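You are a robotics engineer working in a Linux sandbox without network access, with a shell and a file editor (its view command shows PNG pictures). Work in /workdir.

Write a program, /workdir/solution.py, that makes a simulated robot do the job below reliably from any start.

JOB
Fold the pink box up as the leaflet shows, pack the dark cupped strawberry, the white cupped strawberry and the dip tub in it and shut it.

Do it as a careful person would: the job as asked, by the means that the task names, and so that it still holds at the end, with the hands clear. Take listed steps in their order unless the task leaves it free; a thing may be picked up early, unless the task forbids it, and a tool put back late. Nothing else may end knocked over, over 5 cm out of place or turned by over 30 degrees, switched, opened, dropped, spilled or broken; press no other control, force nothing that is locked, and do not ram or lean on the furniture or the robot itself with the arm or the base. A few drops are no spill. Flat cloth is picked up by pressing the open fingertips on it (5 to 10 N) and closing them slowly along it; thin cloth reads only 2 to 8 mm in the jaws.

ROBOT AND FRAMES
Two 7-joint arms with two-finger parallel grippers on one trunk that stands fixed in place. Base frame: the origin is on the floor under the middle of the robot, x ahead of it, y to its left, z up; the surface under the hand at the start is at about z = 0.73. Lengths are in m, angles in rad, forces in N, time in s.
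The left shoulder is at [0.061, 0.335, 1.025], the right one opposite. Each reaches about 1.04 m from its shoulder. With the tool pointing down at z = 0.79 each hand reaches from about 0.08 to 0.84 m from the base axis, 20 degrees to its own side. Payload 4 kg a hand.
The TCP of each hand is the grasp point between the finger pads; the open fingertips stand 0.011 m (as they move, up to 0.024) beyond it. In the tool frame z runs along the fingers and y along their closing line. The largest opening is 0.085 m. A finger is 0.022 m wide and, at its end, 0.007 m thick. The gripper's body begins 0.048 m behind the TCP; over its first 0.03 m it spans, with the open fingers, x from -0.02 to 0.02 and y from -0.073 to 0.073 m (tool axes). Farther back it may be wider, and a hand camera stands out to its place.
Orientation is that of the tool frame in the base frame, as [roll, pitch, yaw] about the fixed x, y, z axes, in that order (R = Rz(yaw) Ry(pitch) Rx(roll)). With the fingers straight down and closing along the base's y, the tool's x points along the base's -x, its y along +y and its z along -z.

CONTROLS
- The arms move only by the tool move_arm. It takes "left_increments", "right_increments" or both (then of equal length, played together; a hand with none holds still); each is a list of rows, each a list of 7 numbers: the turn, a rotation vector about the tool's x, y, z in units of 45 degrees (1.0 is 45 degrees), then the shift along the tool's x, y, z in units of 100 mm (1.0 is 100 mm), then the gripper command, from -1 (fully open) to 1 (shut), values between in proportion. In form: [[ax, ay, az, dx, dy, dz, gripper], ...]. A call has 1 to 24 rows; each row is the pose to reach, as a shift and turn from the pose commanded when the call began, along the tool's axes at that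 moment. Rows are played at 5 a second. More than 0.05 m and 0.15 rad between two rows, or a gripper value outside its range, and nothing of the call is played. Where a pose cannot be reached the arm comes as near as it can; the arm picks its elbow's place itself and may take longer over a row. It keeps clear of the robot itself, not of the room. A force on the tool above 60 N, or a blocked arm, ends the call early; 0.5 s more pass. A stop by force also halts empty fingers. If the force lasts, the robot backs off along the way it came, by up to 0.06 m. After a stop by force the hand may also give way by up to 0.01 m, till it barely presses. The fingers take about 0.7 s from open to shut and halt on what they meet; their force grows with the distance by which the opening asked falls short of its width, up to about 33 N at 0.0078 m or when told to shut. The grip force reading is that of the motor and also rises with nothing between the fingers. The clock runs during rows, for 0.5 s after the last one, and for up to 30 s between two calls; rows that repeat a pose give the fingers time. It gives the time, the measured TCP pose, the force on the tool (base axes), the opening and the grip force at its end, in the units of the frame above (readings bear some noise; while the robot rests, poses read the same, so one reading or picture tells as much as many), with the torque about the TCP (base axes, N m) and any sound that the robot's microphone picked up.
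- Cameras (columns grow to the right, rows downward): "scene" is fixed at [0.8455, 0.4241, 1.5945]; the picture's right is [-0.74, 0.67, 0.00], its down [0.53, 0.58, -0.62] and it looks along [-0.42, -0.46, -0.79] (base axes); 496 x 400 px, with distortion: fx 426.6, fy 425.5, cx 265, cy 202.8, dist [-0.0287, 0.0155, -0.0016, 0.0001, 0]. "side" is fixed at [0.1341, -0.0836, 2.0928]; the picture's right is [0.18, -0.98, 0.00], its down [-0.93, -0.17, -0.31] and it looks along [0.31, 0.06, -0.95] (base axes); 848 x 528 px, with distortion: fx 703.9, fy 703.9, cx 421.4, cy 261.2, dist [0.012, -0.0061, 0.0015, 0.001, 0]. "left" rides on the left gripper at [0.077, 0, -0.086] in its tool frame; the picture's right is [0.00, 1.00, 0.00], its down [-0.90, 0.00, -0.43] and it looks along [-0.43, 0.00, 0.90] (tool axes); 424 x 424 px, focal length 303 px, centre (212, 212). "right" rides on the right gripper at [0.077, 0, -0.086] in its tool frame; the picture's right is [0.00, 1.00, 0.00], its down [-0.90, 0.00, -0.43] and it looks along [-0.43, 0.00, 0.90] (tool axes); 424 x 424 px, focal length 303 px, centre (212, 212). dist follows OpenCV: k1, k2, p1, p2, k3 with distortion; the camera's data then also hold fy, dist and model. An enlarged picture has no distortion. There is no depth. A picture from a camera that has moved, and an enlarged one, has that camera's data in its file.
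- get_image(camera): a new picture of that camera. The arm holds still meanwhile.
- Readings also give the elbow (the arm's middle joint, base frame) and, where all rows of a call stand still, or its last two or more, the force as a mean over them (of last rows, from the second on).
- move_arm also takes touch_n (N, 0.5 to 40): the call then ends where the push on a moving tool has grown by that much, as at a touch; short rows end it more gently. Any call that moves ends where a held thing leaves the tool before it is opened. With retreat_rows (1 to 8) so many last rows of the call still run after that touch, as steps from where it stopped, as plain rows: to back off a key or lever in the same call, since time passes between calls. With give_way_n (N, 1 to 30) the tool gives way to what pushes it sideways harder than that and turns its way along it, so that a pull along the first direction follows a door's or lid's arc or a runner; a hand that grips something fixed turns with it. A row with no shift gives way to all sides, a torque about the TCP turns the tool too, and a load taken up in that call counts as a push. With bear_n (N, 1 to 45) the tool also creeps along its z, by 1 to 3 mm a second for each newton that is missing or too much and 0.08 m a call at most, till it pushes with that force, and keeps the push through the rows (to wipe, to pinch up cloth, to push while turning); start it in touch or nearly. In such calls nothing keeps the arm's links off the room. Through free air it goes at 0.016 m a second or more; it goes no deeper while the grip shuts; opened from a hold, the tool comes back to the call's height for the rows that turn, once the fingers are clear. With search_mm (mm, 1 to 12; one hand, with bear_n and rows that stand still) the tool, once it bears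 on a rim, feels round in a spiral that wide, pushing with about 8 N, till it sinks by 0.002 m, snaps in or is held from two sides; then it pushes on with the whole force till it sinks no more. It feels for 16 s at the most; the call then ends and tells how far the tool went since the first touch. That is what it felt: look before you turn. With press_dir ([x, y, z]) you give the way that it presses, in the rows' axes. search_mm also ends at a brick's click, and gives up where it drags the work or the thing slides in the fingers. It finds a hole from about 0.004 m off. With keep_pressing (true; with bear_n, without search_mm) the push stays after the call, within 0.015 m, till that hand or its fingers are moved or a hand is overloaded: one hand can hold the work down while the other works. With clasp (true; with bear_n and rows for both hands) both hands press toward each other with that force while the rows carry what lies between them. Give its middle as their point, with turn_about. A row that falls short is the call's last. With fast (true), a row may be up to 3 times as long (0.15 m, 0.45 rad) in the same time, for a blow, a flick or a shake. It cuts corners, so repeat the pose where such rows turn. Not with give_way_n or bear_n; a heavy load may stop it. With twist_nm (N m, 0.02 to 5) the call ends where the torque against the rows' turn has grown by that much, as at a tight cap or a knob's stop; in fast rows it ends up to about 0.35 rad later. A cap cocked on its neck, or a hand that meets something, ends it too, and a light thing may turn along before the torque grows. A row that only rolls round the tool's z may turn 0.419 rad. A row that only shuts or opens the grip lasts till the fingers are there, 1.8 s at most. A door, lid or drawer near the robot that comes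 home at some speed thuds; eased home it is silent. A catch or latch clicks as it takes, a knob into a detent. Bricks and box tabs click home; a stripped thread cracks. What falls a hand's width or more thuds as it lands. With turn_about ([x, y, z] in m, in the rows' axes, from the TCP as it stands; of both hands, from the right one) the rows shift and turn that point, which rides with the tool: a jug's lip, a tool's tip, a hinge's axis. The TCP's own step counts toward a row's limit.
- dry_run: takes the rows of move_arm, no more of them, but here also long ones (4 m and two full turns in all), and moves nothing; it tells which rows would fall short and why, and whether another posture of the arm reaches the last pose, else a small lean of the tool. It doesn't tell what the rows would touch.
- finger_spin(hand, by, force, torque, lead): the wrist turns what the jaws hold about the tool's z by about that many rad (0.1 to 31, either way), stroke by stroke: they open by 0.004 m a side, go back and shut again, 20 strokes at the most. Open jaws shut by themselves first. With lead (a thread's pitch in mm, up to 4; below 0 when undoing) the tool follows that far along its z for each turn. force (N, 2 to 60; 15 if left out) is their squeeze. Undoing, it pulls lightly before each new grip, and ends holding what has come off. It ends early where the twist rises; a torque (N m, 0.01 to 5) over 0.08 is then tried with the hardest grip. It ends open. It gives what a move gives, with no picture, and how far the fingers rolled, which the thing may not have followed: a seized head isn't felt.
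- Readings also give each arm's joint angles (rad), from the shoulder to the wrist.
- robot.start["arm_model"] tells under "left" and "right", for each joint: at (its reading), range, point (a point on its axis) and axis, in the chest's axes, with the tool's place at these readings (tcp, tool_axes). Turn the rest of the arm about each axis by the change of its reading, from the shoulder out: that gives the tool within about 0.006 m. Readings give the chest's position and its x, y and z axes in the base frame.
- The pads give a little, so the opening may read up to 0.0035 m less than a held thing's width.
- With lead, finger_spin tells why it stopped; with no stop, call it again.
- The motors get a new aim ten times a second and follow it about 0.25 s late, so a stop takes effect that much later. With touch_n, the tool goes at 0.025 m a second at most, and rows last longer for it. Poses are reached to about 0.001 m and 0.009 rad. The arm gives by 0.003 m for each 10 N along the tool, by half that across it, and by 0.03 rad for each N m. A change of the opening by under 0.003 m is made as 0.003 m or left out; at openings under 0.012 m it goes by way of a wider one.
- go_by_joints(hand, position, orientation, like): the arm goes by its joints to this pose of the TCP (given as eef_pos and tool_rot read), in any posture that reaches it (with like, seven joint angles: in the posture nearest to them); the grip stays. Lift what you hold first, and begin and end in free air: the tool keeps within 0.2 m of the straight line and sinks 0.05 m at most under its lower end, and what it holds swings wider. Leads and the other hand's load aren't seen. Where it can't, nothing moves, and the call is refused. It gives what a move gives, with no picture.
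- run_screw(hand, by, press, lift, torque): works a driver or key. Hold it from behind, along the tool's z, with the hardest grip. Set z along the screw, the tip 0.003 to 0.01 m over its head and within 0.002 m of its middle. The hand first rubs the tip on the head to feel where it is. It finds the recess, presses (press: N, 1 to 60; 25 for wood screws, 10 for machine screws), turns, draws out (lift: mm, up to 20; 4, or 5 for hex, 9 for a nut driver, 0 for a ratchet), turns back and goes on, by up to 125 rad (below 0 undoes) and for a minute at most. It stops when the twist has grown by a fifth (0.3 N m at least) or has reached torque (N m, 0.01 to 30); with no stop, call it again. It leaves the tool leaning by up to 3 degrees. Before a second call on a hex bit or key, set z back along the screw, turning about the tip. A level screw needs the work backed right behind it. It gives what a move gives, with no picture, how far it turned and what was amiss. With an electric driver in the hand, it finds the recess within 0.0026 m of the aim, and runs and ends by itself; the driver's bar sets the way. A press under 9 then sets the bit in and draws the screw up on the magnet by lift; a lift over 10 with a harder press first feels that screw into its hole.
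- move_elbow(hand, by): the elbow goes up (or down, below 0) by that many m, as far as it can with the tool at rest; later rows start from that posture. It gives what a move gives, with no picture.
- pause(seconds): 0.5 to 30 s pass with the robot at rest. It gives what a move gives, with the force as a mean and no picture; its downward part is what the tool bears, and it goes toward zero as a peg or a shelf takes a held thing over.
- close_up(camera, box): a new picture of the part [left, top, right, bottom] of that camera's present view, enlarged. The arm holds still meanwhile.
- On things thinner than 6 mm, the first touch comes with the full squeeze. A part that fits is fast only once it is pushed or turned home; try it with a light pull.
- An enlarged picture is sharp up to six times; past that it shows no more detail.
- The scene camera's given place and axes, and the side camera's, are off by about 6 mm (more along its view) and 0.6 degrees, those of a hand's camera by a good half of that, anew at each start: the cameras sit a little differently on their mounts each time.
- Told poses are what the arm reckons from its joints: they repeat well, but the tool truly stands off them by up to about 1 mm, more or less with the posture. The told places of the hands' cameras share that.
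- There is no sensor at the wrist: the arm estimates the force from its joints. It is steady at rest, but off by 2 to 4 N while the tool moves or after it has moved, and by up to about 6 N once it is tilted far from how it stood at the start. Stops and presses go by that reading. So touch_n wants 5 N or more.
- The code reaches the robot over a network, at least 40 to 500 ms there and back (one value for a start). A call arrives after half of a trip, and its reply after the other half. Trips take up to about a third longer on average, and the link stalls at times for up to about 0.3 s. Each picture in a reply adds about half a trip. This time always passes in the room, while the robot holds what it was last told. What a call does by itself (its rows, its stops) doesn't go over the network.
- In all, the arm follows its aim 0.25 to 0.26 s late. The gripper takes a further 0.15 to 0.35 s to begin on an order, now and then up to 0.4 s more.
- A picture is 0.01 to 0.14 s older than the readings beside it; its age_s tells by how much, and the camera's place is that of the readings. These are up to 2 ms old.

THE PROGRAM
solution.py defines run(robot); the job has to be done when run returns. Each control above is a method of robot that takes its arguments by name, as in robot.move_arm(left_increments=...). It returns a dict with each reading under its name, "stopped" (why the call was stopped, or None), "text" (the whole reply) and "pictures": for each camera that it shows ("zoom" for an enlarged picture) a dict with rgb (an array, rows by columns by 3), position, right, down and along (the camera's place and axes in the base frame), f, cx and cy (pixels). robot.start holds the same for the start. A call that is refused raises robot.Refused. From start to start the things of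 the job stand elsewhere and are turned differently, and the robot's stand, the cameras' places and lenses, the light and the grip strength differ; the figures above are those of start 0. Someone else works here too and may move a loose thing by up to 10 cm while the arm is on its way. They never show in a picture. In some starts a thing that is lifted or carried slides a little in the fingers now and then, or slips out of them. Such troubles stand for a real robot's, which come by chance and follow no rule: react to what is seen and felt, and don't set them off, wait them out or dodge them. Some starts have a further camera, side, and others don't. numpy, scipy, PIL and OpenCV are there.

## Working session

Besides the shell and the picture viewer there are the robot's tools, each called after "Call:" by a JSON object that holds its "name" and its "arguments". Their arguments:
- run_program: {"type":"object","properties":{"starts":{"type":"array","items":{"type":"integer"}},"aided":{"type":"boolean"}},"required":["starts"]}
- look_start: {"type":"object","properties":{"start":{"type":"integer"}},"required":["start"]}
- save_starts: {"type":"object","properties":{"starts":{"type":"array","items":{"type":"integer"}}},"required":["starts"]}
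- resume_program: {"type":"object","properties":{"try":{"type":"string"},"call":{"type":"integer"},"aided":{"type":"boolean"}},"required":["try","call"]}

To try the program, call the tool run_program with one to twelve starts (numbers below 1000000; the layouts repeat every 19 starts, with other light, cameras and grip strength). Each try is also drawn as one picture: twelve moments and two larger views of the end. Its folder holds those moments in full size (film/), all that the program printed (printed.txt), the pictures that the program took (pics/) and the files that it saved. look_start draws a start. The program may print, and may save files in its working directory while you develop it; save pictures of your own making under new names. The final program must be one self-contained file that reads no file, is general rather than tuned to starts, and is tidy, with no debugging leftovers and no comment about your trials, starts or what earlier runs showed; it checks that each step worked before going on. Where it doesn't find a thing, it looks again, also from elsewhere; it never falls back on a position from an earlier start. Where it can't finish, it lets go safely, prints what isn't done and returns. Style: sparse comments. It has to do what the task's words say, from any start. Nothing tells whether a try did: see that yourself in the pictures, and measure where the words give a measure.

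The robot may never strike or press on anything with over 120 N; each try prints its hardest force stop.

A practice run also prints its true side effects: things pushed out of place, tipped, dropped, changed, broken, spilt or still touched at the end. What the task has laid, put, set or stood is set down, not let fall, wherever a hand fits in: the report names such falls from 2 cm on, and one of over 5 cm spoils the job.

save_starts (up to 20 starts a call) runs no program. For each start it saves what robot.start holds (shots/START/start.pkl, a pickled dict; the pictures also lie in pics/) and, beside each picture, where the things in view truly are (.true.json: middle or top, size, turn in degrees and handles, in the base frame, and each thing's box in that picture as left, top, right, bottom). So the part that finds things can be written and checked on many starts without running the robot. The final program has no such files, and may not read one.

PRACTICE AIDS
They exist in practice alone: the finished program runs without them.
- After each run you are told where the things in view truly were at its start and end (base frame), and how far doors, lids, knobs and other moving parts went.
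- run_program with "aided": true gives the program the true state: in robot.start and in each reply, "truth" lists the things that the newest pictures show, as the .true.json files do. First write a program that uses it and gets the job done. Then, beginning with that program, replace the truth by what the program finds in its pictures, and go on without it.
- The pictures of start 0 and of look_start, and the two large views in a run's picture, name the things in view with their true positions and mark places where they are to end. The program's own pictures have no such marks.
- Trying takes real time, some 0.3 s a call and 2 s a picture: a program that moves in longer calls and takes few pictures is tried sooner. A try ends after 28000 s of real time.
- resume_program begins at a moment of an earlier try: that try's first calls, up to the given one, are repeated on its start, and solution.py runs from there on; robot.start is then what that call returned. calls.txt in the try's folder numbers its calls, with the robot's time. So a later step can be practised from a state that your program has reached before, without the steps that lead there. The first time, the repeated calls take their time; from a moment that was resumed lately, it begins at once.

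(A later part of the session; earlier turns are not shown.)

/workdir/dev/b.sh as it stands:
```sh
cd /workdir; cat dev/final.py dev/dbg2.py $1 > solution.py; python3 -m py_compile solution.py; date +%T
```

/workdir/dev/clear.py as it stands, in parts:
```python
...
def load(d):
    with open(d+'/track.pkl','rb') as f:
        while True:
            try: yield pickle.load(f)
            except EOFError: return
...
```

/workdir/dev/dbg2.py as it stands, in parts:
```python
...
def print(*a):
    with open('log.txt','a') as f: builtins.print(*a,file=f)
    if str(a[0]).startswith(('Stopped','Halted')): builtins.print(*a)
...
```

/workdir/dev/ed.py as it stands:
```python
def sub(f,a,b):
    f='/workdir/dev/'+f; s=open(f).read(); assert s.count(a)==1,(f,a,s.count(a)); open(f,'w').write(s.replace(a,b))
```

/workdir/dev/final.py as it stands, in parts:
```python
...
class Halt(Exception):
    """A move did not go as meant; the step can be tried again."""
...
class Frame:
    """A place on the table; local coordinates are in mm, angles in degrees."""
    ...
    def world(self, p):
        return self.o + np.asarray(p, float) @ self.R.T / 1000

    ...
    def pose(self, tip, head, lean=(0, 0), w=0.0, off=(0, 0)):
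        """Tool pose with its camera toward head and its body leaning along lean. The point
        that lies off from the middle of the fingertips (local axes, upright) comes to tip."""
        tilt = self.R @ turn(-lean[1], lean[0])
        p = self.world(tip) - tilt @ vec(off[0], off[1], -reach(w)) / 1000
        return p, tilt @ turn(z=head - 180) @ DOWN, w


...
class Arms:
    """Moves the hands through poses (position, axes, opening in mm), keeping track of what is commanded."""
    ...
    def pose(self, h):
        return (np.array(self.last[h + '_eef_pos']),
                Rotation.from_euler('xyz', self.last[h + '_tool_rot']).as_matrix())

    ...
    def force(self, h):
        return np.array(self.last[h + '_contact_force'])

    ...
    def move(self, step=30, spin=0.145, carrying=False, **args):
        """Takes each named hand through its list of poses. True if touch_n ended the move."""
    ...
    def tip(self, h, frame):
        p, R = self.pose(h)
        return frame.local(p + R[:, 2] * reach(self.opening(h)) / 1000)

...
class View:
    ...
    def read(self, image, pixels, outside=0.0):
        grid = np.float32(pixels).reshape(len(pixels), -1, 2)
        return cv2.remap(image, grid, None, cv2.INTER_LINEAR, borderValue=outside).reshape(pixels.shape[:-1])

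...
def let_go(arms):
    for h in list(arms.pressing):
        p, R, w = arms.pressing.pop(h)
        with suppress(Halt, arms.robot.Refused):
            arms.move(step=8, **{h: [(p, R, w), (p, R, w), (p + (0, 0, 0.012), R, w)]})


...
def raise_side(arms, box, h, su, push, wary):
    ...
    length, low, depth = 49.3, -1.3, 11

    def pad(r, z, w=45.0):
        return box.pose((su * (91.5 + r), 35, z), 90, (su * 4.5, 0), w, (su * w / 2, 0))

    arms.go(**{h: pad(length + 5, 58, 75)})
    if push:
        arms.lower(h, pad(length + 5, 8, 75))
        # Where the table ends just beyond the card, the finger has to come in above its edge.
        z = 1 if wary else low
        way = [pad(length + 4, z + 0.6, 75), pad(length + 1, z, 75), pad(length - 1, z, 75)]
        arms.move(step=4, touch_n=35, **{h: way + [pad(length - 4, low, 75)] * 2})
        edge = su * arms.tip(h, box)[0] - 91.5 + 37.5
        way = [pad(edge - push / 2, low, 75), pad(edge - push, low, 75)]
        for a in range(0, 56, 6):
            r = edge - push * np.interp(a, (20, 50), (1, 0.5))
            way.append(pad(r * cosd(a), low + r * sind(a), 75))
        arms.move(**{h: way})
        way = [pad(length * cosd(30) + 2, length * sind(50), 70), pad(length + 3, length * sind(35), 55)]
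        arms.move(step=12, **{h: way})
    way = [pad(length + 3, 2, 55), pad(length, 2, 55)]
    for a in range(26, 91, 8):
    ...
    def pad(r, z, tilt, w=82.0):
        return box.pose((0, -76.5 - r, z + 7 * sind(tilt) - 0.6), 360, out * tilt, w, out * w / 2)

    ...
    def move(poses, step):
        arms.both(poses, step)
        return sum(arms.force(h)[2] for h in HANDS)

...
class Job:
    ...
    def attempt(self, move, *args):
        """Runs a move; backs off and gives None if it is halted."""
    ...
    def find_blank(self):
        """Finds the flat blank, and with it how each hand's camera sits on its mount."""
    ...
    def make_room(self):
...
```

```bash
cd /workdir && sed -n 830,1211p dev/final.py
```

```text
            across = vec(-su * sind(20), cosd(20), 0)
            rear = turn(-lean[1], lean[0]) @ across * w
            d = min(deepest, rear[1] * sind(wall + lid) - rear[2] * cosd(wall + lid) - 1.5)
            v, z = on_lid(wall, lid, 102, d)
            corner = -across[:2] * w / 2 - vec(su * cosd(20), sind(20)) * 11
            poses[h] = box.pose((su * u, v - ahead, z), 360 + su * 20, lean, w, corner)
            if u > 95:
                poses[h] = in_reach(h, poses[h])
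        return poses

    def rising(a):
        u, w = np.interp(a, (60, 80), (81, 79.5)), np.interp(a, (45, 60, 75), (70, 46, 31))
        return at(a, np.interp(a, (45, 60, 80), (19, 21, 30)), u, w)

    def move(poses, step):
        arms.both(poses, step)
        return sum(arms.force(h)[2] for h in HANDS)

    arms.go(215, **at(wall, lid, 128, 80, 0, 18))
    move([at(wall, lid, 81, 80, 0, 18)] * 2, 5)
    free = move([rising(a) for a in range(50, 81, 5) if a > wall or a == 80], 12)
    entering = move([at(83, 34, 79.5, 31, 1), at(86, 38, 79.5, 31, 3), at(88, 42, 79.5, 31, 4),
                     at(90, 46, 80, 31, 6), at(90, 49, 81, 31, 7)], 6)
    lid = 42
    # A wing that meets the top of a side wall pushes the hands up.
    if entering < free + 14:
        move([at(90, 52, 84, 31, 8), at(90, 56, 87, 31, 9)] + [at(90, 60, 91, 31, 9)] * 2, 6)
        lid = 54
    move([at(90, lid, 100, 44, 9, 12), at(90, lid, 130, 44, 9, 12)], 6)


def shut_lid(arms, box, lid):
    """The left hand lowers the lid while the right bends the flap in behind the front wall. True if it goes home."""
    def top(lid, deep=0.0):
        return box.pose((0, *on_lid(90, lid, 105, deep - 1.5 - 22 * max(0, sind(lid - 70)))), 90, (0, 20), off=(0, -11))

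    def front(lid, flap, gap=1.5):
        s, d = (turn(z=flap) @ (np.interp(lid, (74, 80), (26, 14)), -gap, 0))[:2]
        return box.pose((0, *on_lid(90, lid, 143.2 + s, d)), 270, (0, -25), off=(0, 11))

    lid = np.clip(lid, 68, 76)
    way = np.r_[np.linspace(lid, 80, 7), 80]
    arms.go(190, left=top(50), right=front(lid, 55, 30))
    arms.move(step=5, left=[top(a) for a in (55, 60, 64, lid, lid)])
    arms.move(step=7, right=[front(lid, a) for a in (55, 70, 85, 100, 108, 108)])
    arms.move(step=8, left=[top(a) for a in way], right=[front(a, np.interp(a, (74, 80), (108, 102))) for a in way])
    arms.move(step=8, right=[front(80, 102, 40)])
    home = arms.force('left')[2] < 16
    if home:
        arms.move(step=5, left=[top(a) for a in (83, 86, 90, 90)])
        arms.move(step=3, left=[top(90, 3)] * 3)
        home = arms.tip('left', box)[2] < 57
    p, R, w = arms.aim['left']
    arms.move(step=5, left=[(p + (0, 0, 0.015), R, w)])
    arms.move(step=15, left=[top(90, -100)])
    return home


ROOM = Frame(0, 0, 0)
# Places to look from: u, v, heading of the camera, height.
BEHIND, BEFORE, OVER_BOX = (0, 130, 450, 210), (0, -110, 270, 210), (0, -30, 270, 210)
OVER_LID, BEHIND_LID = (0, 200, 450, 210), (0, 300, 450, 290)
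SURVEY = ((500, -330, 270, 310), (570, -270, 340, 290), (400, -330, 250, 290), (620, -290, 290, 270),
          (440, -120, 310, 300))
# Name, finder, length and width, height of the fingertips on it, place in the box.
THINGS = (('a strawberry', find_berries, (52, 41.6), 10, (50, 14)),
          ('a strawberry', find_berries, (52, 41.6), 10, (-50, 14)),
          ('the dip tub', find_tubs, (48, 48), 14, (0, -12)))
# Height of the TCP at which a thing clears the walls even if it has slid down to the fingertips.
CARRY = 112
# Ways to hold the base down: hand, place, lean, and the place that the other hand looks from.
FRONT_HOLD, BACK_HOLD = ('right', (0, -40), (0, -25), BEHIND), ('left', (0, 32), (0, 25), BEFORE)
LID_HOLD = ('right', (26, -27), (10, -25))
LEFT_ELBOW_OUT = [-0.8, 0.65, -1.3, 1.4, 0.6, 1.5, -2.0]
RAISED = {'back': 41, 'lid': 14}
OPEN, TUCKED, SHUT = ({'back': back, 'lid': lid, 'left wing': wings, 'right wing': wings}
                      for back, lid, wings in ((45, 20, 58), (90, 60, 89), (90, 90, 89)))


class Job:
    def __init__(self, robot):
        self.robot, self.arms = robot, Arms(robot)
        self.box = self.room = self.placed = self.held_at = None
        self.angles = {}
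        self.mounts = {h: np.zeros(6) for h in HANDS}

    def tries(self, what, count=4):
        yield from range(count)
        raise Stuck(what)

    def attempt(self, move, *args):
        """Runs a move; backs off and gives None if it is halted."""
        try:
            return move(*args) or False
        except Halt as why:
            print('Halted:', why)
            back_off(self.arms)
            if 'other arm' in str(why):
                let_go(self.arms)
                back_off(self.arms)
            return None

    def view(self, h, frame, spot):
        u, v, head, z = spot
        with suppress(Halt):
            self.arms.go(min(z + 40, 230), **{h: frame.pose((u, v, z), head, w=85)})
        self.arms.straighten(h)
        return View(self.robot.get_image(camera=h)['pictures'][h], self.mounts[h])

    def park(self, h):
        place, head = ((420, 420, 290), 420) if h == 'left' else ((470, -380, 280), 300)
        self.arms.go(260, **{h: ROOM.pose(place, head, w=85)})
        self.arms.straighten(h)

    def find_blank(self):
        """Finds the flat blank, and with it how each hand's camera sits on its mount."""
        views = seen = [View(picture) for picture in self.robot.start['pictures'].values()]
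        spots = {'left': ((0, -80, 270, 160), (0, 230, 270, 200), (0, 230, 450, 140)),
                 'right': ((0, 90, 430, 160), (0, -100, 430, 200), (0, -110, 270, 140))}
        self.box = search(views, Frame(0.48, 0.03, 0), {}, 220, range(-48, 49, 8))
        self.park('right')
        for h in HANDS:
            for _ in self.tries('the blank is not found'):
                self.mounts[h][:] = 0
                views = [self.view(h, self.box, spot) for spot in spots[h]]
                rough = search(views, self.box, {}, 112, range(-24, 25, 8))
                self.box, _, share = fit(views, rough, {}, mounts=[self.mounts[h]], spans=(16, 8, 4, 3))
                if share > 0.5:
                    seen = seen + views
                    break
                views = [views[-1], View(self.robot.get_image(camera='scene')['pictures']['scene'])]
                self.box = search(views, Frame(0.48, 0.03, 0), {}, 220, range(-48, 49, 8))
            if h == 'left':
                self.arms.go(200, left=self.box.pose((0, 330, 210), 450, w=85))
        self.room = room_map(seen, self.box)

    def make_room(self):
        for _ in range(5):
            goal = best_place(self.room, self.box)
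            if not goal:
                break
            let_go(self.arms)
            if self.attempt(slide, self.arms, self.box, goal) is not None:
                self.box = goal
            self.look('left', BEHIND)
        self.placed = self.box

    def look(self, h, spot, *guesses):
        """Finds the box anew, and measures the creases of whichever guess at their new angles fits best."""
        for n in self.tries('the box is not found again'):
            view, fits = self.view(h, self.box, spot + vec(0, 0, 0, 25 * n)), []
            for guess in guesses or [{}]:
                expected = {**self.angles, **guess}
                rough = search([view], self.box, expected, 112, range(-24, 25, 8))
                elsewhere = fit([view], rough, expected, spans=(16, 8, 4))[0]
                fits += [measure(view, place, expected, guess) for place in (self.box, elsewhere)]
            box, angles, share = max(fits, key=lambda found: found[2])
            moved = apart(box, self.box)
            if share > 0.3:
                self.box, self.angles = box, angles
            if share > 0.45 and moved < 25 or share > 0.3 and moved < 4:
                return view

    def steady(self, h, at, lean, spot, *guesses):
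        """Has h hold the card down at a place, which the other hand checks from spot."""
        for _ in self.tries('the box cannot be held down'):
            if h not in self.arms.pressing or np.linalg.norm(self.box.local(self.held_at)[:2] - at) > 8:
                let_go(self.arms)
                self.look(OTHER[h], spot, *guesses)
                if apart(self.box, self.placed) > 30 and self.angles.get('back', 0) < 6:
                    self.make_room()
                    self.look(OTHER[h], spot)
                if self.attempt(hold, self.arms, self.box, h, at, 90 if h == 'left' else 270, lean) is None:
                    let_go(self.arms)
                    continue
                self.held_at = self.box.world((*at, 0))
            self.look(OTHER[h], spot, *guesses)
            if np.linalg.norm(self.box.local(self.held_at)[:2] - at) <= 8:
                return

    def raise_sides(self):
        for su, side in SIDES.items():
            name, held = side + ' side', ('right', (su * 15, -40), (0, -25), BEHIND)
            self.steady(*held)
            for n in self.tries(f'the {name} does not stay up'):
                flat = self.angles.get(name, 0) < 18
                self.attempt(raise_side, self.arms, self.box, 'left', su, flat * (12.5 + n), n % 2)
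                self.steady(*held, {name: 90, side + ' back ear': -35, side + ' front ear': -35})
                if self.angles[name] > 88:
                    break

    def turn_ears(self):
        for h, sv, end, held in (('left', 1, 'back', FRONT_HOLD), ('right', -1, 'front', BACK_HOLD)):
            self.steady(*held)
            for su in (sv, -sv):
                side, ear = SIDES[su] + ' side', f'{SIDES[su]} {end} ear'
                for _ in self.tries(f'the {ear} does not stay in'):
                    self.attempt(turn_ear, self.arms, self.box, h, su, sv, 180 - sv * 90, -75)
                    self.steady(*held, {side: 84, ear: 90})
                    if self.angles[ear] > 60:
                        break

    def square_sides(self):
        for su in (1, -1):
            side = SIDES[su] + ' side'
            for n in self.tries(f'the {side} does not stand upright'):
                self.attempt(nudge_side, self.arms, self.box, 'right', su, 2 * n)
                self.steady(*BACK_HOLD, {side: 91})
                if self.angles[side] > 87 - n:
                    break

    def lock_front(self):
        for n in self.tries('the front wall does not stay up'):
            self.attempt(raise_front, self.arms, self.box, 'right', 7.5 + n)
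            self.steady(*BACK_HOLD, {'front': 45})
            if self.angles['front'] > 35:
                break
        for _ in self.tries('the front wall does not lock', 3):
            self.attempt(roll_front, self.arms, self.box, 'right')
            home = any(self.attempt(press_rim, self.arms, self.box, 'right') for _ in range(2))
            self.angles.update(rim=90 * home, inner=89 * home)
            self.steady(*BACK_HOLD, {'front': 89})
            if home and self.angles['front'] > 80:
                break

    def lid_angles(self, *names):
        return [max(0, self.angles.get(name, 0)) for name in ('back', 'lid', *names)]

    def open_lid(self):
        self.steady(*LID_HOLD, OVER_LID)
        for n in self.tries('the lid does not stay up'):
            self.attempt(raise_lid, self.arms, self.box, 'left', *self.lid_angles(), 4 + n / 2)
            self.steady(*LID_HOLD, BEHIND_LID, RAISED)
            if self.angles['back'] > 26 and self.angles['back'] + self.angles['lid'] > 38:
                break

    def fold_lid(self):
        for su in (1, -1):
            wing = SIDES[su] + ' wing'
            for _ in self.tries(f'the {wing} does not stay folded'):
                self.attempt(fold_wing, self.arms, self.box, 'left', su, *self.lid_angles(wing))
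                self.steady(*LID_HOLD, BEHIND_LID, {**RAISED, wing: 49})
                if self.angles[wing] > 38:
                    break
        for _ in self.tries('the flap does not stay folded'):
            if self.angles.get('flap', 0) < 68:
                self.attempt(fold_flap, self.arms, self.box, 'left', *self.lid_angles('flap'))
            if self.arms.pressing:
                self.attempt(push_lid, self.arms, self.box, 'left')
            self.steady(*LID_HOLD, BEHIND_LID, {**RAISED, 'flap': 85})
            if self.angles['flap'] >= 68 and self.angles['back'] > 33:
                break
        let_go(self.arms)

    def inside(self, thing, margin=0):
        return (abs(self.box.local(thing.o)[:2]) < vec(95, 80) - margin).all()

    def contents(self):
        view = self.look('right', OVER_BOX)
        seen = find_berries(view, self.box, 76, 0.55) + find_tubs(view, self.box, 76)
        known = [t for t in seen if self.inside(t, 20)]
        return known + find_lumps(view, self.box, known)

    def survey(self, finder, spot):
        """The things outside the box that show at one place from two viewpoints, as prints on the leaflet do not."""
        middle = Frame(spot[0] / 1000, spot[1] / 1000 + 0.06, 0)
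        seen = [t for t in finder(self.view('right', ROOM, spot), middle, 230) if not self.inside(t)]
        if not seen:
            return []
        toward = bearing(np.mean([t.o for t in seen], 0) - middle.o)
        again = finder(self.view('right', ROOM, spot + vec(cosd(toward), sind(toward), 0, 0) * 80), seen[0], 170)
        return [t for t in again if any(apart(t, other) < 6 for other in seen)]

    def grip_on(self, thing, swing):
        """The turn of the hand for a thing: across it, or along the box's wall where it lies next to that."""
        middle = bearing(thing.o - SHOULDER['right']) - 55
        yaw = thing.yaw if swing is None else middle + swing
        if self.inside(thing, -50):
            yaw = self.box.yaw + 90 * np.argmax(abs(self.box.local(thing.o)[:2]) - (95, 80))
        return Frame(thing.x, thing.y, (yaw - middle + 90) % 180 - 90 + middle)

    def hover(self, finder, size, thing, swing):
        """Brings the open hand over a thing, looking again till it lies where it was seen. Gives grip and width."""
        for _ in range(3):
            grip = self.grip_on(thing, swing)
            found = finder(self.view('right', grip, (-25, 0, 0, 90)), grip, 45)
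            if not found:
                break
            thing = min(found, key=lambda t: apart(t, grip))
            if apart(thing, grip) < 10:
                grip = self.grip_on(thing, swing)
                return grip, np.hypot(size[0] * sind(thing.yaw - grip.yaw), size[1] * cosd(thing.yaw - grip.yaw))
        return None

    def seek(self, finder, size, count):
        """Hovers over the first of count things that are still outside the box."""
        for n, spot in enumerate(SURVEY + ((self.box.x * 1000, self.box.y * 1000 - 70, 300, 290),)):
            found = self.survey(finder, spot)
            if len(found) >= (count if n < 3 else 1):
                grip = self.hover(finder, size, found[0], (0, 40, -40)[n % 3] if finder is find_tubs else None)
                if grip:
                    return grip
        return None

    def free_place(self, wanted, taken):
        """The place in the box nearest to the wanted one where thing and fingers have room."""
        places = np.mgrid[-56:57:2, -24:27:2].reshape(2, -1).T
        gaps = [np.hypot(*((places - self.box.local(t.o)[:2]) / (53, 65)).T) for t in taken]
        room = np.min([np.ones(len(places)), *gaps], 0)
        return places[np.argmax(room - np.hypot(*(places - wanted).T) / 1000)]

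    def carry(self, thing, width, z, place):
        """Takes a thing to a place in the box, or back where it stood if that is taken."""
        arms = self.arms
        grasp(arms, thing, width, z)
        try:
            for _ in self.tries('the box does not stay put'):
                box = self.box
                goal = Frame(*box.world((*place, 0))[:2], box.yaw)
                arms.go(CARRY, carrying=True, right=at_thing(goal, z + 68, width))
                arms.move(touch_n=12, carrying=True, right=[at_thing(goal, z + 42, width)])
                self.look('left', BEHIND_LID)
                if not arms.holds('right'):
                    raise Halt('the thing has slipped out of the fingers')
                if apart(box, self.box) < 6 and abs(box.yaw - self.box.yaw) < 4:
                    break
            touched = arms.move(touch_n=12, carrying=True, right=[at_thing(goal, z + 15, width)])
            if touched and arms.tip('right', goal)[2] > z + 26:
                arms.go(CARRY, carrying=True, right=at_thing(thing, z + 30, width))
        finally:
            set_down(arms, width, z)

    def pack(self):
        contents = self.contents()
        for i, (name, finder, size, z, wanted) in enumerate(THINGS):
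            before = len(contents)
            for _ in self.tries(name + ' is not in the box'):
                place = self.free_place(wanted, contents)
                grip = self.seek(finder, size, sum(t[1] is finder for t in THINGS[i:]))
                if grip:
                    self.attempt(self.carry, *grip, z, place)
                contents = self.contents()
                if len(contents) > max(before, i):
                    break

    def shut(self):
        arms, spot = self.arms, (0, -90, 270, 210)
        for _ in self.tries('the wings are not tucked in', 3):
            # The right wrist has to pass under the left upper arm.
            arms.swing('left', LEFT_ELBOW_OUT)
            arms.go(250, right=self.box.pose((-130, -60, 250), 340))
            self.attempt(tuck_wings, arms, self.box, self.angles['back'], self.angles['lid'])
            arms.go(250, left=self.box.pose((130, 200, 250), 380))
            self.look('right', spot, TUCKED, OPEN)
            if self.angles['back'] + self.angles['lid'] > 135:
                break
            arms.go(250, right=self.box.pose((-130, -160, 250), 340))
            self.look('left', BEHIND_LID, OPEN)
        for _ in self.tries('the lid is not shut', 3):
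            home = self.attempt(shut_lid, arms, self.box, self.angles['lid'])
            self.look('left', (0, 170, 450, 170), SHUT, TUCKED)
            if home and self.angles['lid'] > 86 and min(self.angles['left wing'], self.angles['right wing']) > 45:
                break


def run(robot):
    job = Job(robot)
    steps = [('find the blank', job.find_blank), ('make room', job.make_room), ('raise the sides', job.raise_sides),
             ('turn the ears in', job.turn_ears), ('set the sides upright', job.square_sides),
             ('lock the front wall', job.lock_front), ('raise the lid', job.open_lid),
             ('fold wings and flap', job.fold_lid), ('pack the box', job.pack), ('shut the box', job.shut)]
    try:
        while steps:
            steps[0][1]()
            steps.pop(0)
    except (Stuck, Halt, ValueError, robot.Refused) as why:
        print(f'Stopped: {why}. Not done: {", ".join(name for name, _ in steps)}.')
        let_go(job.arms)
        back_off(job.arms)
    for h in HANDS:
        with suppress(Halt, robot.Refused):
            job.park(h)
```

```bash
cd /workdir && ls runs | tail -32 && ls shots | head -50 && cat shots/14/pics/*scene*.true.json | head -60
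```

```text
088_start621097
088_start692554
088_start871168
089_start571913
090_start571913
090_start9508
091_start571913
092_start14
092_start2
092_start3802
092_start4
092_start571913
092_start9
093_start100122
093_start285013
093_start448485
093_start464710
093_start49317
093_start542084
093_start621316
093_start623984
093_start75839
093_start877017
094_start877017
095_start542084
095_start877017
096_start10
096_start1015
096_start14
096_start2
096_start5
096_start542084
0
1
10
11
12
13
14
15
16
17
18
2
3
4
5
6
7
8
9
{"time_s": 0.0, "things": [{"name": "pink box", "centre": [0.418, -0.07, 0.731], "size": [0.183, 0.153, 0.003], "yaw": -3.0, "tilt": 0, "foot_top_z": [0.73, 0.733], "box": [262, 193, 360, 270]}, {"name": "dark cupped strawberry", "centre": [0.506, -0.324, 0.752], "size": [0.042, 0.052, 0.037], "yaw": -170.0, "tilt": 0, "foot_top_z": [0.734, 0.771]}, {"name": "pink box inside", "top": [0.418, -0.068, 0.733], "size": [0.156, 0.116], "yaw": -3.0}, {"name": "white cupped strawberry", "centre": [0.575, -0.311, 0.752], "size": [0.042, 0.052, 0.037], "yaw": -170.0, "tilt": 0, "foot_top_z": [0.734, 0.771], "box": [288, 128, 304, 149]}, {"name": "dip tub", "centre": [0.643, -0.298, 0.749], "size": [0.048, 0.048, 0.031], "yaw": 100.0, "tilt": 0, "foot_top_z": [0.734, 0.765], "box": [263, 123, 281, 143]}, {"name": "pink box back wall", "centre": [0.424, 0.031, 0.731], "moves": "turns", "axis": [1.0, -0.05, 0.0], "pivot": [0.422, 0.007, 0.731], "now": -0.0, "shut_open": [90.0, 0.0], "box": [252, 236, 331, 286]}, {"name": "pink box left back ear", "centre": [0.308, 0.037, 0.731], "handles": [[0.319, 0.057, 0.731]], "moves": "turns", "axis": [1.0, -0.05, 0.0], "pivot": [0.305, 0.009, 0.731], "now": 0.0, "shut_open": [90.0, 0.0], "box": [323, 270, 351, 295]}, {"name":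 "pink box left side", "centre": [0.302, -0.064, 0.731], "moves": "turns", "axis": [0.05, 1.0, 0.0], "pivot": [0.327, -0.065, 0.731], "now": -0.0, "shut_open": [90.0, 0.0], "box": [332, 223, 377, 278]}, {"name": "pink box lid", "centre": [0.428, 0.127, 0.731], "moves": "turns", "axis": [1.0, -0.05, 0.0], "pivot": [0.425, 0.056, 0.731], "now": 0.0, "shut_open": [90.0, 0.0], "box": [220, 252, 320, 336]}, {"name": "pink box left lid wing", "centre": [0.323, 0.136, 0.731], "handles": [[0.309, 0.148, 0.731]], "moves": "turns", "axis": [0.05, 1.0, 0.0], "pivot": [0.341, 0.132, 0.731], "now": 0.0, "shut_open": [90.0, 0.0], "box": [292, 287, 326, 337]}, {"name": "pink box right back ear", "centre": [0.539, 0.025, 0.731], "handles": [[0.536, 0.046, 0.731]], "moves": "turns", "axis": [1.0, -0.05, 0.0], "pivot": [0.539, -0.003, 0.731], "now": 0.0, "shut_open": [90.0, 0.0], "box": [238, 227, 262, 252]}, {"name": "pink box right side", "centre": [0.534, -0.076, 0.731], "moves": "turns", "axis": [-0.05, -1.0, 0.0], "pivot": [0.51, -0.075, 0.731], "now": 0.0, "shut_open": [90.0, 0.0], "box": [246, 186, 293, 235]}, {"name": "pink box front wall", "centre": [0.413, -0.171, 0.731], "moves": "turns", "axis": [-1.0, 0.05, 0.0], "pivot": [0.415, -0.146, 0.731], "now": -0.0, "shut_open": [90.0, 0.0], "box": [293, 180, 368, 223]}, {"name": "pink box right lid wing", "centre": [0.534, 0.125, 0.731], "handles": [[0.549, 0.135, 0.731]], "moves": "turns", "axis": [-0.05, -1.0, 0.0], "pivot": [0.515, 0.123, 0.731], "now": 0.0, "shut_open": [90.0, 0.0], "box": [211, 253, 252, 296]}, {"name": "pink box left front ear", "centre": [0.297, -0.166, 0.731], "handles": [[0.306, -0.19, 0.731]], "moves": "turns", "axis": [-1.0, 0.05, 0.0], "pivot": [0.298, -0.137, 0.731], "now": -0.0, "shut_open": [90.0, 0.0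], "box": [361, 207, 383, 232]}, {"name": "pink box lid flap", "centre": [0.433, 0.219, 0.731], "handles": [[0.434, 0.231, 0.731]], "moves": "turns", "axis": [1.0, -0.05, 0.0], "pivot": [0.432, 0.198, 0.731], "now": 0.0, "shut_open": [90.0, 0.0], "box": [217, 300, 287, 348]}]}
```

```bash
cd /workdir && python3 - <<'E'
import json,glob,numpy as np
for s in range(19):
    for f in glob.glob(f'shots/{s}/pics/*.true.json'):
        t=[x for x in json.load(open(f))['things'] if x['name']=='pink box']
        if t:
            c=t[0]['centre']; y=np.radians(t[0]['yaw'])
            R=np.array([[np.cos(y),-np.sin(y)],[np.sin(y),np.cos(y)]])
            p=np.array(c[:2])+R@[-0.141,0.035]; 
            print(s,c[:2],t[0]['yaw'],p.round(3)); break
E
ls runs/093_start542084/pics | head; ls runs/093_start542084; ls runs/064_start1015/pics | head -5
```

```text
0 [0.491, 0.044] 12.0 [0.346 0.049]
1 [0.477, 0.069] -11.0 [0.345 0.13 ]
2 [0.351, 0.08] 2.0 [0.209 0.11 ]
3 [0.559, 0.074] 25.0 [0.416 0.046]
4 [0.474, -0.022] -13.0 [0.344 0.044]
5 [0.458, 0.055] -12.0 [0.327 0.119]
6 [0.388, 0.104] -5.0 [0.251 0.151]
7 [0.443, 0.076] 23.0 [0.3   0.053]
8 [0.468, 0.02] -1.0 [0.328 0.057]
9 [0.466, 0.034] 22.0 [0.322 0.014]
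10 [0.41, 0.06] 5.0 [0.266 0.083]
11 [0.513, 0.109] -2.0 [0.373 0.149]
12 [0.54, 0.007] 12.0 [0.395 0.012]
13 [0.445, -0.084] -12.0 [ 0.314 -0.02 ]
14 [0.418, -0.07] -3.0 [ 0.279 -0.028]
15 [0.476, 0.107] 4.0 [0.333 0.132]
16 [0.509, 0.064] -12.0 [0.378 0.128]
17 [0.393, 0.123] 22.0 [0.249 0.103]
18 [0.447, 0.103] 0.0 [0.306 0.138]
000_left.json
000_left.png
000_right.json
000_right.png
000_scene.json
000_scene.png
000_side.json
000_side.png
004_left.json
004_left.png
calls.txt
film
film.png
pics
printed.txt
solution.py
000_left.json
000_left.png
000_right.json
000_right.png
000_scene.json
```

```bash
cd /workdir && python3 - <<'E'
from PIL import Image
import glob
a=[Image.open(f).convert('RGB') for f in ['runs/093_start542084/pics/000_scene.png','runs/093_start542084/pics/004_left.png','runs/064_start1015/pics/000_scene.png','runs/064_start1015/pics/000_left.png']]
W=sum(i.width for i in a);H=max(i.height for i in a)
o=Image.new('RGB',(W,H));x=0
for i in a:o.paste(i,(x,0));x+=i.width
o.save('/tmp/a.png')
E
ls runs/093_start542084/pics | head -24; cat runs/096_start542084/printed.txt | head -30; cat runs/096_start1015/printed.txt | head; cat runs/096_start14/printed.txt | head
```

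```text
000_left.json
000_left.png
000_right.json
000_right.png
000_scene.json
000_scene.png
000_side.json
000_side.png
004_left.json
004_left.png
007_left.json
007_left.png
012_left.json
012_left.png
016_right.json
016_right.png
019_right.json
019_right.png
022_right.json
022_right.png
030_left.json
030_left.png
032_left.json
032_left.png
```

View /tmp/a.png

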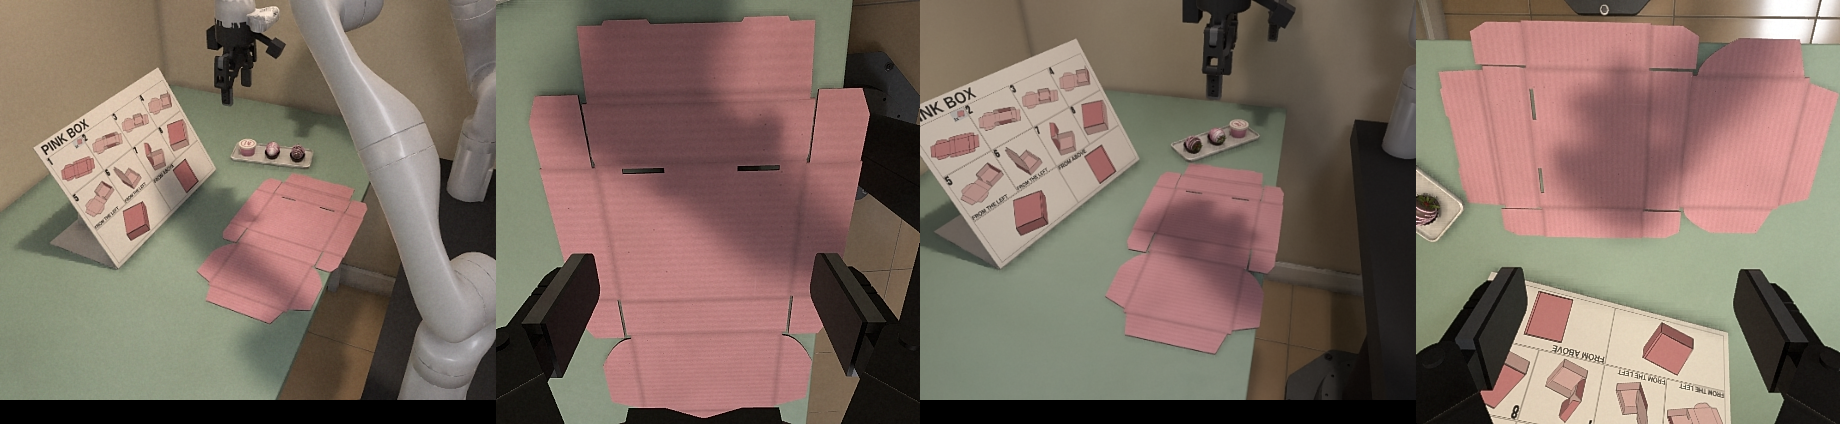

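```bash
cd /workdir && grep -h "edge\|side" runs/096_*/log.txt | cut -c1-150 | head -50
```

```text
   side -1 push 12.5 room 48.0
   edge -2.1 miss [-1.7 -0.3  2. ] F [-3.6  1.2  5.2] None
   side -1 push 13.5 room 48.0
   edge -1.4 miss [-2.4  0.1  1.1] F [-2.9  1.8  3.2] None
   side 1 push 12.5 room 84.7
   edge -1.0 miss [ 2.7 -0.6  1.9] F [ 6.2 -0.2  0. ] None
   side -1 push 12.5 room 24.0
   edge -1.8 miss [-1.9 -0.1  2.8] F [-2.4  2.3  8.8] None
   side -1 push 13.5 room 20.0
   edge -1.2 miss [-2.5  0.   1.9] F [-0.6  2.6  5.5] None
   side -1 push 14.5 room 24.0
   edge -0.8 miss [-2.9  0.2  0.9] F [-4.4  2.7  5. ] None
   side 1 push 12.5 room 99.9
   edge -1.7 miss [ 2.  -0.4  1.1] F [ 7.8 -0.7  0.7] None
   side -1 push 12.5 room 24.0
   edge -2.0 miss [-1.8 -0.1  1.2] F [-3.4 -0.4  5. ] None
   side 1 push 12.5 room 128.0
   edge -1.9 miss [ 1.8 -0.5  3.2] F [ 1.8 -0.4  4.2] None
   side 1 push 13.5 room 128.0
   edge -0.4 miss [ 3.3 -1.   1.1] F [2.2 0.2 1.8] None
   side -1 push 12.5 room 68.8
   edge -0.2 miss [-3.5  0.1  1.3] F [-5.2  0.8  5.5] None
   side 1 push 12.5 room 64.7
   edge -1.6 miss [ 2.1 -0.5  1.7] F [ 2.5 -0.3  1.9] None
   side -1 push 12.5 room 42.4
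   edge -0.4 miss [-3.2  0.3  0.9] F [-5.   0.2  5. ] None
   side 1 push 12.5 room 73.6
   edge -1.3 miss [ 2.2 -1.1  1.6] F [ 4.3 -1.4  0. ] None
   side -1 push 12.5 room 28.0
   edge -1.5 miss [-2.2 -0.1  2.8] F [-5.   0.2  4.7] None
   side -1 push 13.5 room 28.0
   edge -1.9 miss [-1.9 -0.3  2.8] F [-6.7  2.5  3.8] None
   side -1 push 14.5 room 28.0
   edge -1.8 miss [-1.9 -0.2  2.5] F [-6.9  1.9  6.4] None
   side -1 push 15.5 room 28.0
   edge -0.4 miss [-3.3  0.4  0.8] F [-6.4  2.2  3.5] None
   side 1 push 12.5 room 112.8
   edge -1.4 miss [ 2.3 -0.2  0.9] F [2.3 0.2 0.5] None
```

```bash
cd /workdir && cat runs/095_start542084/log.txt | grep -n -i "edge\|halt\|stop\|side" | head; grep -n "" runs/093_start542084/calls.txt | sed -n 36,62p | cut -c1-220
```

```text
64:   >> 647.0 stopped in row 15 (left hand): the held thing left the tool; the commanded pose is now the measured one
65:   stop at ['tuck_wings:852', 'shut:1183'] F [ 2.7  2.3 -0.3] [-2.5  1.5  0.8]
66:   >> 652.6 stopped in row 6 (right hand): the held thing left the tool; the commanded pose is now the measured one
67:   stop at ['tuck_wings:858', 'shut:1183'] F [0.5 0.6 1.7] [2.  0.5 0.1]
36:36 72.0 s move_arm
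37:37 73.3 s move_arm
38:38 75.9 s move_arm
39:39 76.0 s get_image
40:40 78.7 s move_arm
41:41 81.3 s move_arm
42:42 83.2 s move_arm
43:43 86.2 s move_arm
44:44 88.4 s move_arm
45:45 93.2 s move_arm
46:46 94.5 s move_arm
47:47 95.5 s move_arm
48:48 100.2 s pause
49:49 102.1 s move_arm
50:50 104.5 s move_arm
51:51 104.7 s get_image
52:52 107.0 s move_arm
53:53 109.2 s move_arm
54:54 109.3 s get_image
55:55 111.2 s move_arm
56:56 114.0 s move_arm
57:57 115.9 s move_arm
58:58 117.1 s move_arm
59:59 118.3 s move_arm
60:60 119.7 s move_arm
61:61 119.8 s get_image
62:62 122.2 s move_arm
```

```bash
cd /workdir && cat dev/dbg2.py
```

```text
import pickle, builtins
from PIL import Image
np.set_printoptions(precision=1, suppress=True, linewidth=170)
def print(*a):
    with open('log.txt','a') as f: builtins.print(*a,file=f)
    if str(a[0]).startswith(('Stopped','Halted')): builtins.print(*a)
KNOWN=('stops so far','time','left','right','chest')
def _note(self):
    for l in self.last['text'].split('\n'):
        if (not l.startswith(KNOWN) or 'hand' in l[:12]) and 'hardest press' not in l: print('   >>',self.last['time'],l[:110])
PIV={'pink box back wall':(0,76.5),'pink box front wall':(0,-76.5),'pink box left side':(-91.5,0),'pink box right side':(91.5,0)}
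def true_box(truth,prev=None):
    A=[];Bq=[]
    th={t['name']:t for t in truth}
    for n,q in PIV.items():
        if n in th: A.append(q); Bq.append(th[n]['pivot'][:2])
    if 'pink box' in th: A.append((0,0)); Bq.append(th['pink box']['centre'][:2])
    for n,q in (('pink box lid',125.8),('pink box lid flap',269)):
        if n in th and abs(th[n]['pivot'][2]-0.7315)<0.002: A.append((0,q)); Bq.append(th[n]['pivot'][:2])
    if len(A)<2: return prev
    A=np.array(A)/1000;Bq=np.array(Bq); a=A-A.mean(0); b=Bq-Bq.mean(0)
    yaw=np.arctan2((a[:,0]*b[:,1]-a[:,1]*b[:,0]).sum(),(a*b).sum())
    c=Bq.mean(0)-turn(z=np.degrees(yaw))[:2,:2]@A.mean(0)
    return Frame(c[0],c[1],np.degrees(yaw))
def snap(): pass
NAMES={'front wall':'front','wall top':'rim','inner wall':'inner','back wall':'back','lid flap':'flap','left lid wing':'left wing','right lid wing':'right wing'}
def short(n): return ''.join(w[0] for w in n.split()) if ' ' in n else n
LAST={}; NV=[0]
_view=Job.view
def view_(self,h,frame,spot):
    get=self.robot.get_image
    class R:
        def get_image(_,camera):
            r=get(camera=camera); LAST['truth']=r.get('truth'); NV[0]+=1
            pickle.dump(dict(pic=dict(r['pictures'][camera]),hand=h,truth=r.get('truth'),mount=self.mounts[h].copy(),angles=dict(self.angles),box=self.box and (self.box.x,self.box.y,self.box.yaw),time=r.get('time')),open(f'v{NV[0]:03d}.pkl','wb'))
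            return r
    robot=self.robot; self.robot=R()
    try: return _view(self,h,frame,spot)
    finally: self.robot=robot
Job.view=view_
def report_(self,what,*a):
    T=LAST.get('truth') or []; head=f"{self.arms.last['time']:.0f} v{NV[0]} {what}"
    if what in('look','cal'):
        tb=true_box(T); ta={NAMES.get(t['name'][9:],t['name'][9:]):t['now'] for t in T if 'now' in t}
        e=np.r_[tb.local(self.box.o)[:2],self.box.yaw-tb.yaw] if tb else ''
        ex=a[1] if len(a)>1 else {}
        mv=np.r_[LAST['b'].local(self.box.o)[:2],self.box.yaw-LAST['b'].yaw] if 'b' in LAST else np.zeros(3); LAST['b']=self.box
        print(head,f'{a[0]:.2f}',f'MOVED {mv}' if abs(mv).max()>5 else '','err',e,' '.join(f"{short(n)}={self.angles.get(n,0):.0f}/{ta.get(n,np.nan):.0f}" for n in PANELS if n in ex or abs(ta.get(n,self.angles.get(n,0))-self.angles.get(n,0))>4))
    elif what=='item':
        things=[t for t in T if 'straw' in t['name'] or 'dip' in t['name']]
        for f in a[0][:1]:
            if things:
                t=min(things,key=lambda t:np.linalg.norm(f.o[:2]-t['centre'][:2])); print(head,t['name'],'err',f.local(t['centre'])[:2],round((f.yaw-t['yaw'])%180-90),'step',round(apart(f,a[1]),1))
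            else: print(head,f.o*1000,round(f.yaw),'step',round(apart(f,a[1]),1))
        if not a[0]: print(head,'none')
    else: print(head,*a)
_look=Job.look
def look_(self,h,spot,*g):
    r=_look(self,h,spot,*g); report_(self,'look',1,*g); return r
Job.look=look_
_go=Arms.go
def go_(self,*a,**k):
    _go(self,*a,**k)
    for h in HANDS:
        if h in k and np.linalg.norm(self.pose(h)[0]-self.aim[h][0])>0.0018: print('   trim',h,(self.pose(h)[0]-self.aim[h][0])*1000)
Arms.go=go_
import sys
TRACK=[]; _inc=Arms.increments; PEND={}
def inc_(self,h,way):
    PEND[h]=way; PEND['before']={k:(self.pose(k),np.array(self.last[k+'_elbow'])) for k in HANDS}
    return _inc(self,h,way)
Arms.increments=inc_
def note2(self):
    _note(self)
    f=sys._getframe(1); names=[]
    while f: names.append(f.f_code.co_name+':'+str(f.f_lineno)); f=f.f_back
    names=[n for n in names if n.split(':')[0] not in('move','move_arm','both','look_','go','go_','attempt','view','view_','lower')][:2]
    with open('track.pkl','ab') as o: pickle.dump((self.last['time'],names,dict(PEND),{k:(self.pose(k),np.array(self.last[k+'_elbow'])) for k in HANDS}),o)
    PEND.clear()
    with open('q.txt','a') as f: builtins.print(self.last['time'],*np.round(np.r_[self.last['left_joint angles'],self.last['right_joint angles']],2),file=f)
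    if self.last['stopped']: print('   stop at',names,'F',self.force('left'),self.force('right'))
    if names[0].startswith(('carry','set_down','grasp')): print('   ',self.last['time'],names[0],'tip',round(self.tip('right',ROOM)[2],1),'w',round(self.opening('right'),1),'F',self.force('right'))
    for l in self.last['text'].split('\n'):
        if 'leant' in l: builtins.print(self.last['time'],l)

_init=Arms.__init__
class Proxy:
    def __init__(s,robot,arms): s.r,s.a=robot,arms
    def __getattr__(s,k): return getattr(s.r,k)
    def move_arm(s,**k):
        s.a.last=s.r.move_arm(**k); note2(s.a); return s.a.last
def init_(self,robot):
    _init(self,robot); self.robot=Proxy(robot,self)
Arms.__init__=init_
def _me(s,**k):
    h=k['hand']; b=dict(s.a.last); r=s.r.move_elbow(**k)
    def sw(L):
        p=np.array(L[h+'_eef_pos']); R=Rotation.from_euler('xyz',L[h+'_tool_rot']).as_matrix(); n=wrist((p,R))-SHOULDER[h]; n/=np.linalg.norm(n)
        up=vec(0,0,1)-n*n[2]; up/=np.linalg.norm(up); e=np.array(L[h+'_elbow'])-SHOULDER[h]; return round(np.degrees(np.arctan2(e@np.cross(n,up),e@up)))
    print('   elbow',h,b['time'],r['time'],sw(b),'->',sw(r),'moved',(np.array(r[h+'_eef_pos'])-b[h+'_eef_pos'])*1000,'q',np.array(b[h+'_joint angles']),np.array(r[h+'_joint angles']),r['stopped'],'F',r[OTHER[h]+'_contact_force'])
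    return r
Proxy.move_elbow=_me
def _gj(s,**k):
    h=k['hand']; b=dict(s.a.last)
    try: r=s.r.go_by_joints(**k)
    except s.r.Refused as e: print('   joints REFUSED',h,b['time'],np.array(b[h+'_joint angles']),str(e)[:200]); raise
    print('   joints',h,b['time'],r['time'],'q',np.array(b[h+'_joint angles']),np.array(r[h+'_joint angles']),r['stopped'])
    return r
Proxy.go_by_joints=_gj
```

```bash
cd /workdir && python3 - <<'E'
import sys; sys.path.insert(0,'dev')
from ed import sub
sub('final.py','''        # Where the table ends just beyond the card, the finger has to come in above its edge.
        z = 1 if wary else low
        way = [pad(length + 4, z + 0.6, 75), pad(length + 1, z, 75), pad(length - 1, z, 75)]
        arms.move(step=4, touch_n=35, **{h: way + [pad(length - 4, low, 75)] * 2})
        edge = su * arms.tip(h, box)[0] - 91.5 + 37.5
''','''        z = 0.5 if wary else low
        way = [pad(length + 4, z + 0.6, 75), pad(length + 1, z, 75), pad(length - 1, z, 75)]
        touched = arms.move(step=4, touch_n=20, **{h: way + [pad(length - 4, low, 75)] * 2})
        edge = su * arms.tip(h, box)[0] - 91.5 + 37.5
        if touched or edge > length + 2:
            arms.move(step=4, **{h: [pad(length + 8, low, 75)]})
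            raise Halt("the finger has met the table's edge")
''')
sub('final.py','''                self.attempt(raise_side, self.arms, self.box, 'left', su, flat * (12.5 + n), n % 2)
''','''                if self.attempt(raise_side, self.arms, self.box, 'left', su, flat * (12.5 + n), n > 1) is None and su < 0:
                    self.leave_edge(15 + 15 * n)
''')
sub('final.py','''    def raise_sides(self):
''','''    def leave_edge(self, margin):
        """Moves the blank away from the table's edge, which lies along its near side."""
        self.room = np.minimum(self.room, np.arange(250) * 4 - self.box.world((-141, 35, 0))[0] * 1000 - margin)
        self.make_room()

    def raise_sides(self):
''')
E
cat > dev/x_sides.py <<'E'
_rs=raise_side
def raise_side(arms,box,h,su,push,wary):
    w=box.world((su*(91.5+49.3+3),35,0)); print('   side',su,'push',push,'at',w*1000,'room',round(float(J[0].room[int((w[1]+0.6)*250+.5),int(w[0]*250+.5)]),1))
    return _rs(arms,box,h,su,push,wary)
J=[]
_tip=Arms.tip
def tip_(self,h,frame):
    r=_tip(self,h,frame)
    if sys._getframe(1).f_code.co_name=='raise_side': print('   edge',round(abs(r[0])-91.5+37.5-49.3,1),'miss',(self.pose(h)[0]-self.aim[h][0])*1000,'F',self.force(h),self.last['stopped'])
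    return r
Arms.tip=tip_
def run(robot):
    job=Job(robot); J.append(job); job.find_blank()
    if robot.start['time']<1: job.make_room()
    else: job.placed=job.box
    job.raise_sides(); let_go(job.arms)
E
sh dev/b.sh dev/x_sides.py; head -42 runs/093_start542084/calls.txt | tr '\n' ';'; cat runs/093_start542084/printed.txt; ls runs/093_start542084/pics | grep png | head -16
```

```text
11:17:59
1 6.2 s move_arm;2 9.4 s move_arm;3 9.5 s get_image;4 12.5 s move_arm;5 12.6 s get_image;6 18.1 s move_arm;7 19.0 s move_arm;8 21.1 s move_elbow;9 21.2 s get_image;10 23.9 s move_arm;11 28.1 s move_arm;12 28.2 s get_image;13 30.8 s move_arm;14 30.9 s get_image;15 36.3 s move_arm;16 36.4 s get_image;17 39.5 s move_arm;18 41.6 s move_arm;19 45.4 s move_arm;20 47.2 s move_arm;21 49.7 s move_arm;22 49.9 s get_image;23 51.6 s move_arm;24 51.8 s get_image;25 53.9 s move_arm;26 56.7 s move_arm;27 58.6 s move_arm;28 59.8 s move_arm;29 60.9 s move_arm;30 62.3 s move_arm;31 62.4 s get_image;32 64.7 s move_arm;33 67.5 s move_arm;34 69.7 s move_arm;35 71.2 s move_arm;36 72.0 s move_arm;37 73.3 s move_arm;38 75.9 s move_arm;39 76.0 s get_image;40 78.7 s move_arm;41 81.3 s move_arm;42 83.2 s move_arm;Halted: stopped in row 7 (left hand): the force on the tool passed its limit at 60 N (the readings are from after the stop); the commanded pose is now the measured one
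000_left.png
000_right.png
000_scene.png
000_side.png
004_left.png
007_left.png
012_left.png
016_right.png
019_right.png
022_right.png
030_left.png
032_left.png
041_left.png
051_left.png
067_left.png
071_left.png
```

Call:
{"name": "resume_program", "arguments": {"try": "093_start542084", "call": 22}}

```text
start 542084: the program ran to its end; ended at 172 s after 60 calls; force stops 0; side effects: none; picture: runs/097_start542084/film.png
truly, at the start (base frame, m): pink box middle [0.418, -0.07, 0.731], turned -3.0 degrees; dark cupped strawberry middle [0.506, -0.324, 0.752], turned -170.0 degrees; pink box inside top [0.418, -0.068, 0.733], turned -3.0 degrees; white cupped strawberry middle [0.575, -0.311, 0.752], turned -170.0 degrees; dip tub middle [0.643, -0.298, 0.749], turned 100.0 degrees; order tray middle [0.575, -0.311, 0.735], turned 100.0 degrees; pink box right back ear middle [0.539, 0.025, 0.731], turned to 0.0 degrees (shut 90.0, open 0.0); pink box right side middle [0.534, -0.076, 0.731], turned to 0.0 degrees (shut 90.0, open 0.0); box leaflet middle [0.798, 0.013, 0.863], turned -94.0 degrees; pink box back wall middle [0.424, 0.031, 0.731], turned to -0.0 degrees (shut 90.0, open 0.0); pink box inner wall middle [0.411, -0.226, 0.731], turned to 0.0 degrees (shut 90.0, open 0.0); pink box right lid wing middle [0.534, 0.125, 0.731], turned to 0.0 degrees (shut 90.0, open 0.0); pink box right front ear middle [0.529, -0.178, 0.731], turned to -0.0 degrees (shut 90.0, open 0.0); pink box wall top middle [0.412, -0.199, 0.731], turned to -0.0 degrees (shut 90.0, open 0.0); pink box lid middle [0.428, 0.127, 0.731], turned to 0.0 degrees (shut 90.0, open 0.0); pink box front wall middle [0.413, -0.171, 0.731], turned to -0.0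 degrees (shut 90.0, open 0.0)
truly, at the end (base frame, m): pink box middle [0.444, -0.048, 0.731], turned -2.0 degrees; dark cupped strawberry middle [0.506, -0.324, 0.752], turned -170.0 degrees; pink box inside top [0.444, -0.046, 0.733], turned -2.0 degrees; white cupped strawberry middle [0.575, -0.311, 0.752], turned -170.0 degrees; dip tub middle [0.643, -0.298, 0.749], turned 100.0 degrees; pink box front wall middle [0.441, -0.149, 0.732], turned to 0.1 degrees (shut 90.0, open 0.0); pink box wall top middle [0.44, -0.177, 0.732], turned to -0.0 degrees (shut 90.0, open 0.0); pink box right side middle [0.534, -0.051, 0.756], turned to 93.6 degrees (shut 90.0, open 0.0); pink box right front ear middle [0.551, -0.146, 0.757], turned to -42.2 degrees (shut 90.0, open 0.0); pink box inner wall middle [0.44, -0.205, 0.732], turned to -0.0 degrees (shut 90.0, open 0.0); pink box left side middle [0.355, -0.045, 0.756], turned to 93.6 degrees (shut 90.0, open 0.0); pink box left front ear middle [0.332, -0.139, 0.757], turned to -42.8 degrees (shut 90.0, open 0.0); pink box back wall middle [0.448, 0.053, 0.732], turned to 0.0 degrees (shut 90.0, open 0.0); pink box right back ear middle [0.556, 0.042, 0.757], turned to -42.2 degrees (shut 90.0, open 0.0); pink box left back ear middle [0.339, 0.049, 0.757], turned to -42.8 degrees (shut 90.0, open 0.0); pink box lid middle [0.451, 0.149, 0.732], turned to -0.0 degrees (shut 90.0, open 0.0)
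truly, parts that move: pink box right back ear turns from 90 (shut) to 0 (open) degrees: 0 at the start, -77 to 0.1 on the way, -42.2 at the end; pink box right side turns from 90 (shut) to 0 (open) degrees: 0 at the start, 0 to 160.4 on the way, 93.6 at the end; pink box back wall turns from 90 (shut) to 0 (open) degrees: -0 at the start, -0 to 0.1 on the way, 0 at the end; pink box inner wall turns from 90 (shut) to 0 (open) degrees: 0 at the start, 0 to 0 on the way, -0 at the end; pink box right lid wing turns from 90 (shut) to 0 (open) degrees: 0 at the start, 0 to 0.2 on the way, 0.2 at the end; pink box right front ear turns from 90 (shut) to 0 (open) degrees: -0 at the start, -77 to -0 on the way, -42.2 at the end; pink box wall top turns from 90 (shut) to 0 (open) degrees: -0 at the start, -0 to -0 on the way, -0 at the end; pink box lid turns from 90 (shut) to 0 (open) degrees: 0 at the start, -0.1 to 0 on the way, -0 at the end
```

```bash
cd /workdir && cat runs/097_start542084/log.txt | cut -c1-200
```

```text
88 v7 look 1.00  err  
99 v8 look 1.00  err  
   side -1 push 12.5 at [302.5  -6.8 730. ] room 12.0
   edge -0.6 miss [-3.1 -0.2  0.8] F [-5.6  0.7  2.3] None
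127 v9 look 1.00  err  ls=94/nan lfe=-42/nan lbe=-43/nan
131 v10 look 1.00  err  
142 v11 look 1.00  err  
   side 1 push 12.5 at [592.7 -19.9 730. ] room 88.0
   edge -1.4 miss [ 2.3 -1.5  1.3] F [ 4.9 -0.9 -0.3] None
170 v12 look 1.00  err  rs=93/nan rfe=-42/nan rbe=-43/nan
```

```bash
cd /workdir && python3 - <<'E'
s=open('dev/x_sides.py').read()
s=s.replace("    return _rs(","    if push==12.5 and su<0: box=Frame(*box.world((-2,0,0))[:2],box.yaw)\n    return _rs(")
open('dev/x_sides2.py','w').write(s)
E
sh dev/b.sh dev/x_sides2.py
```

```text
11:21:48
```

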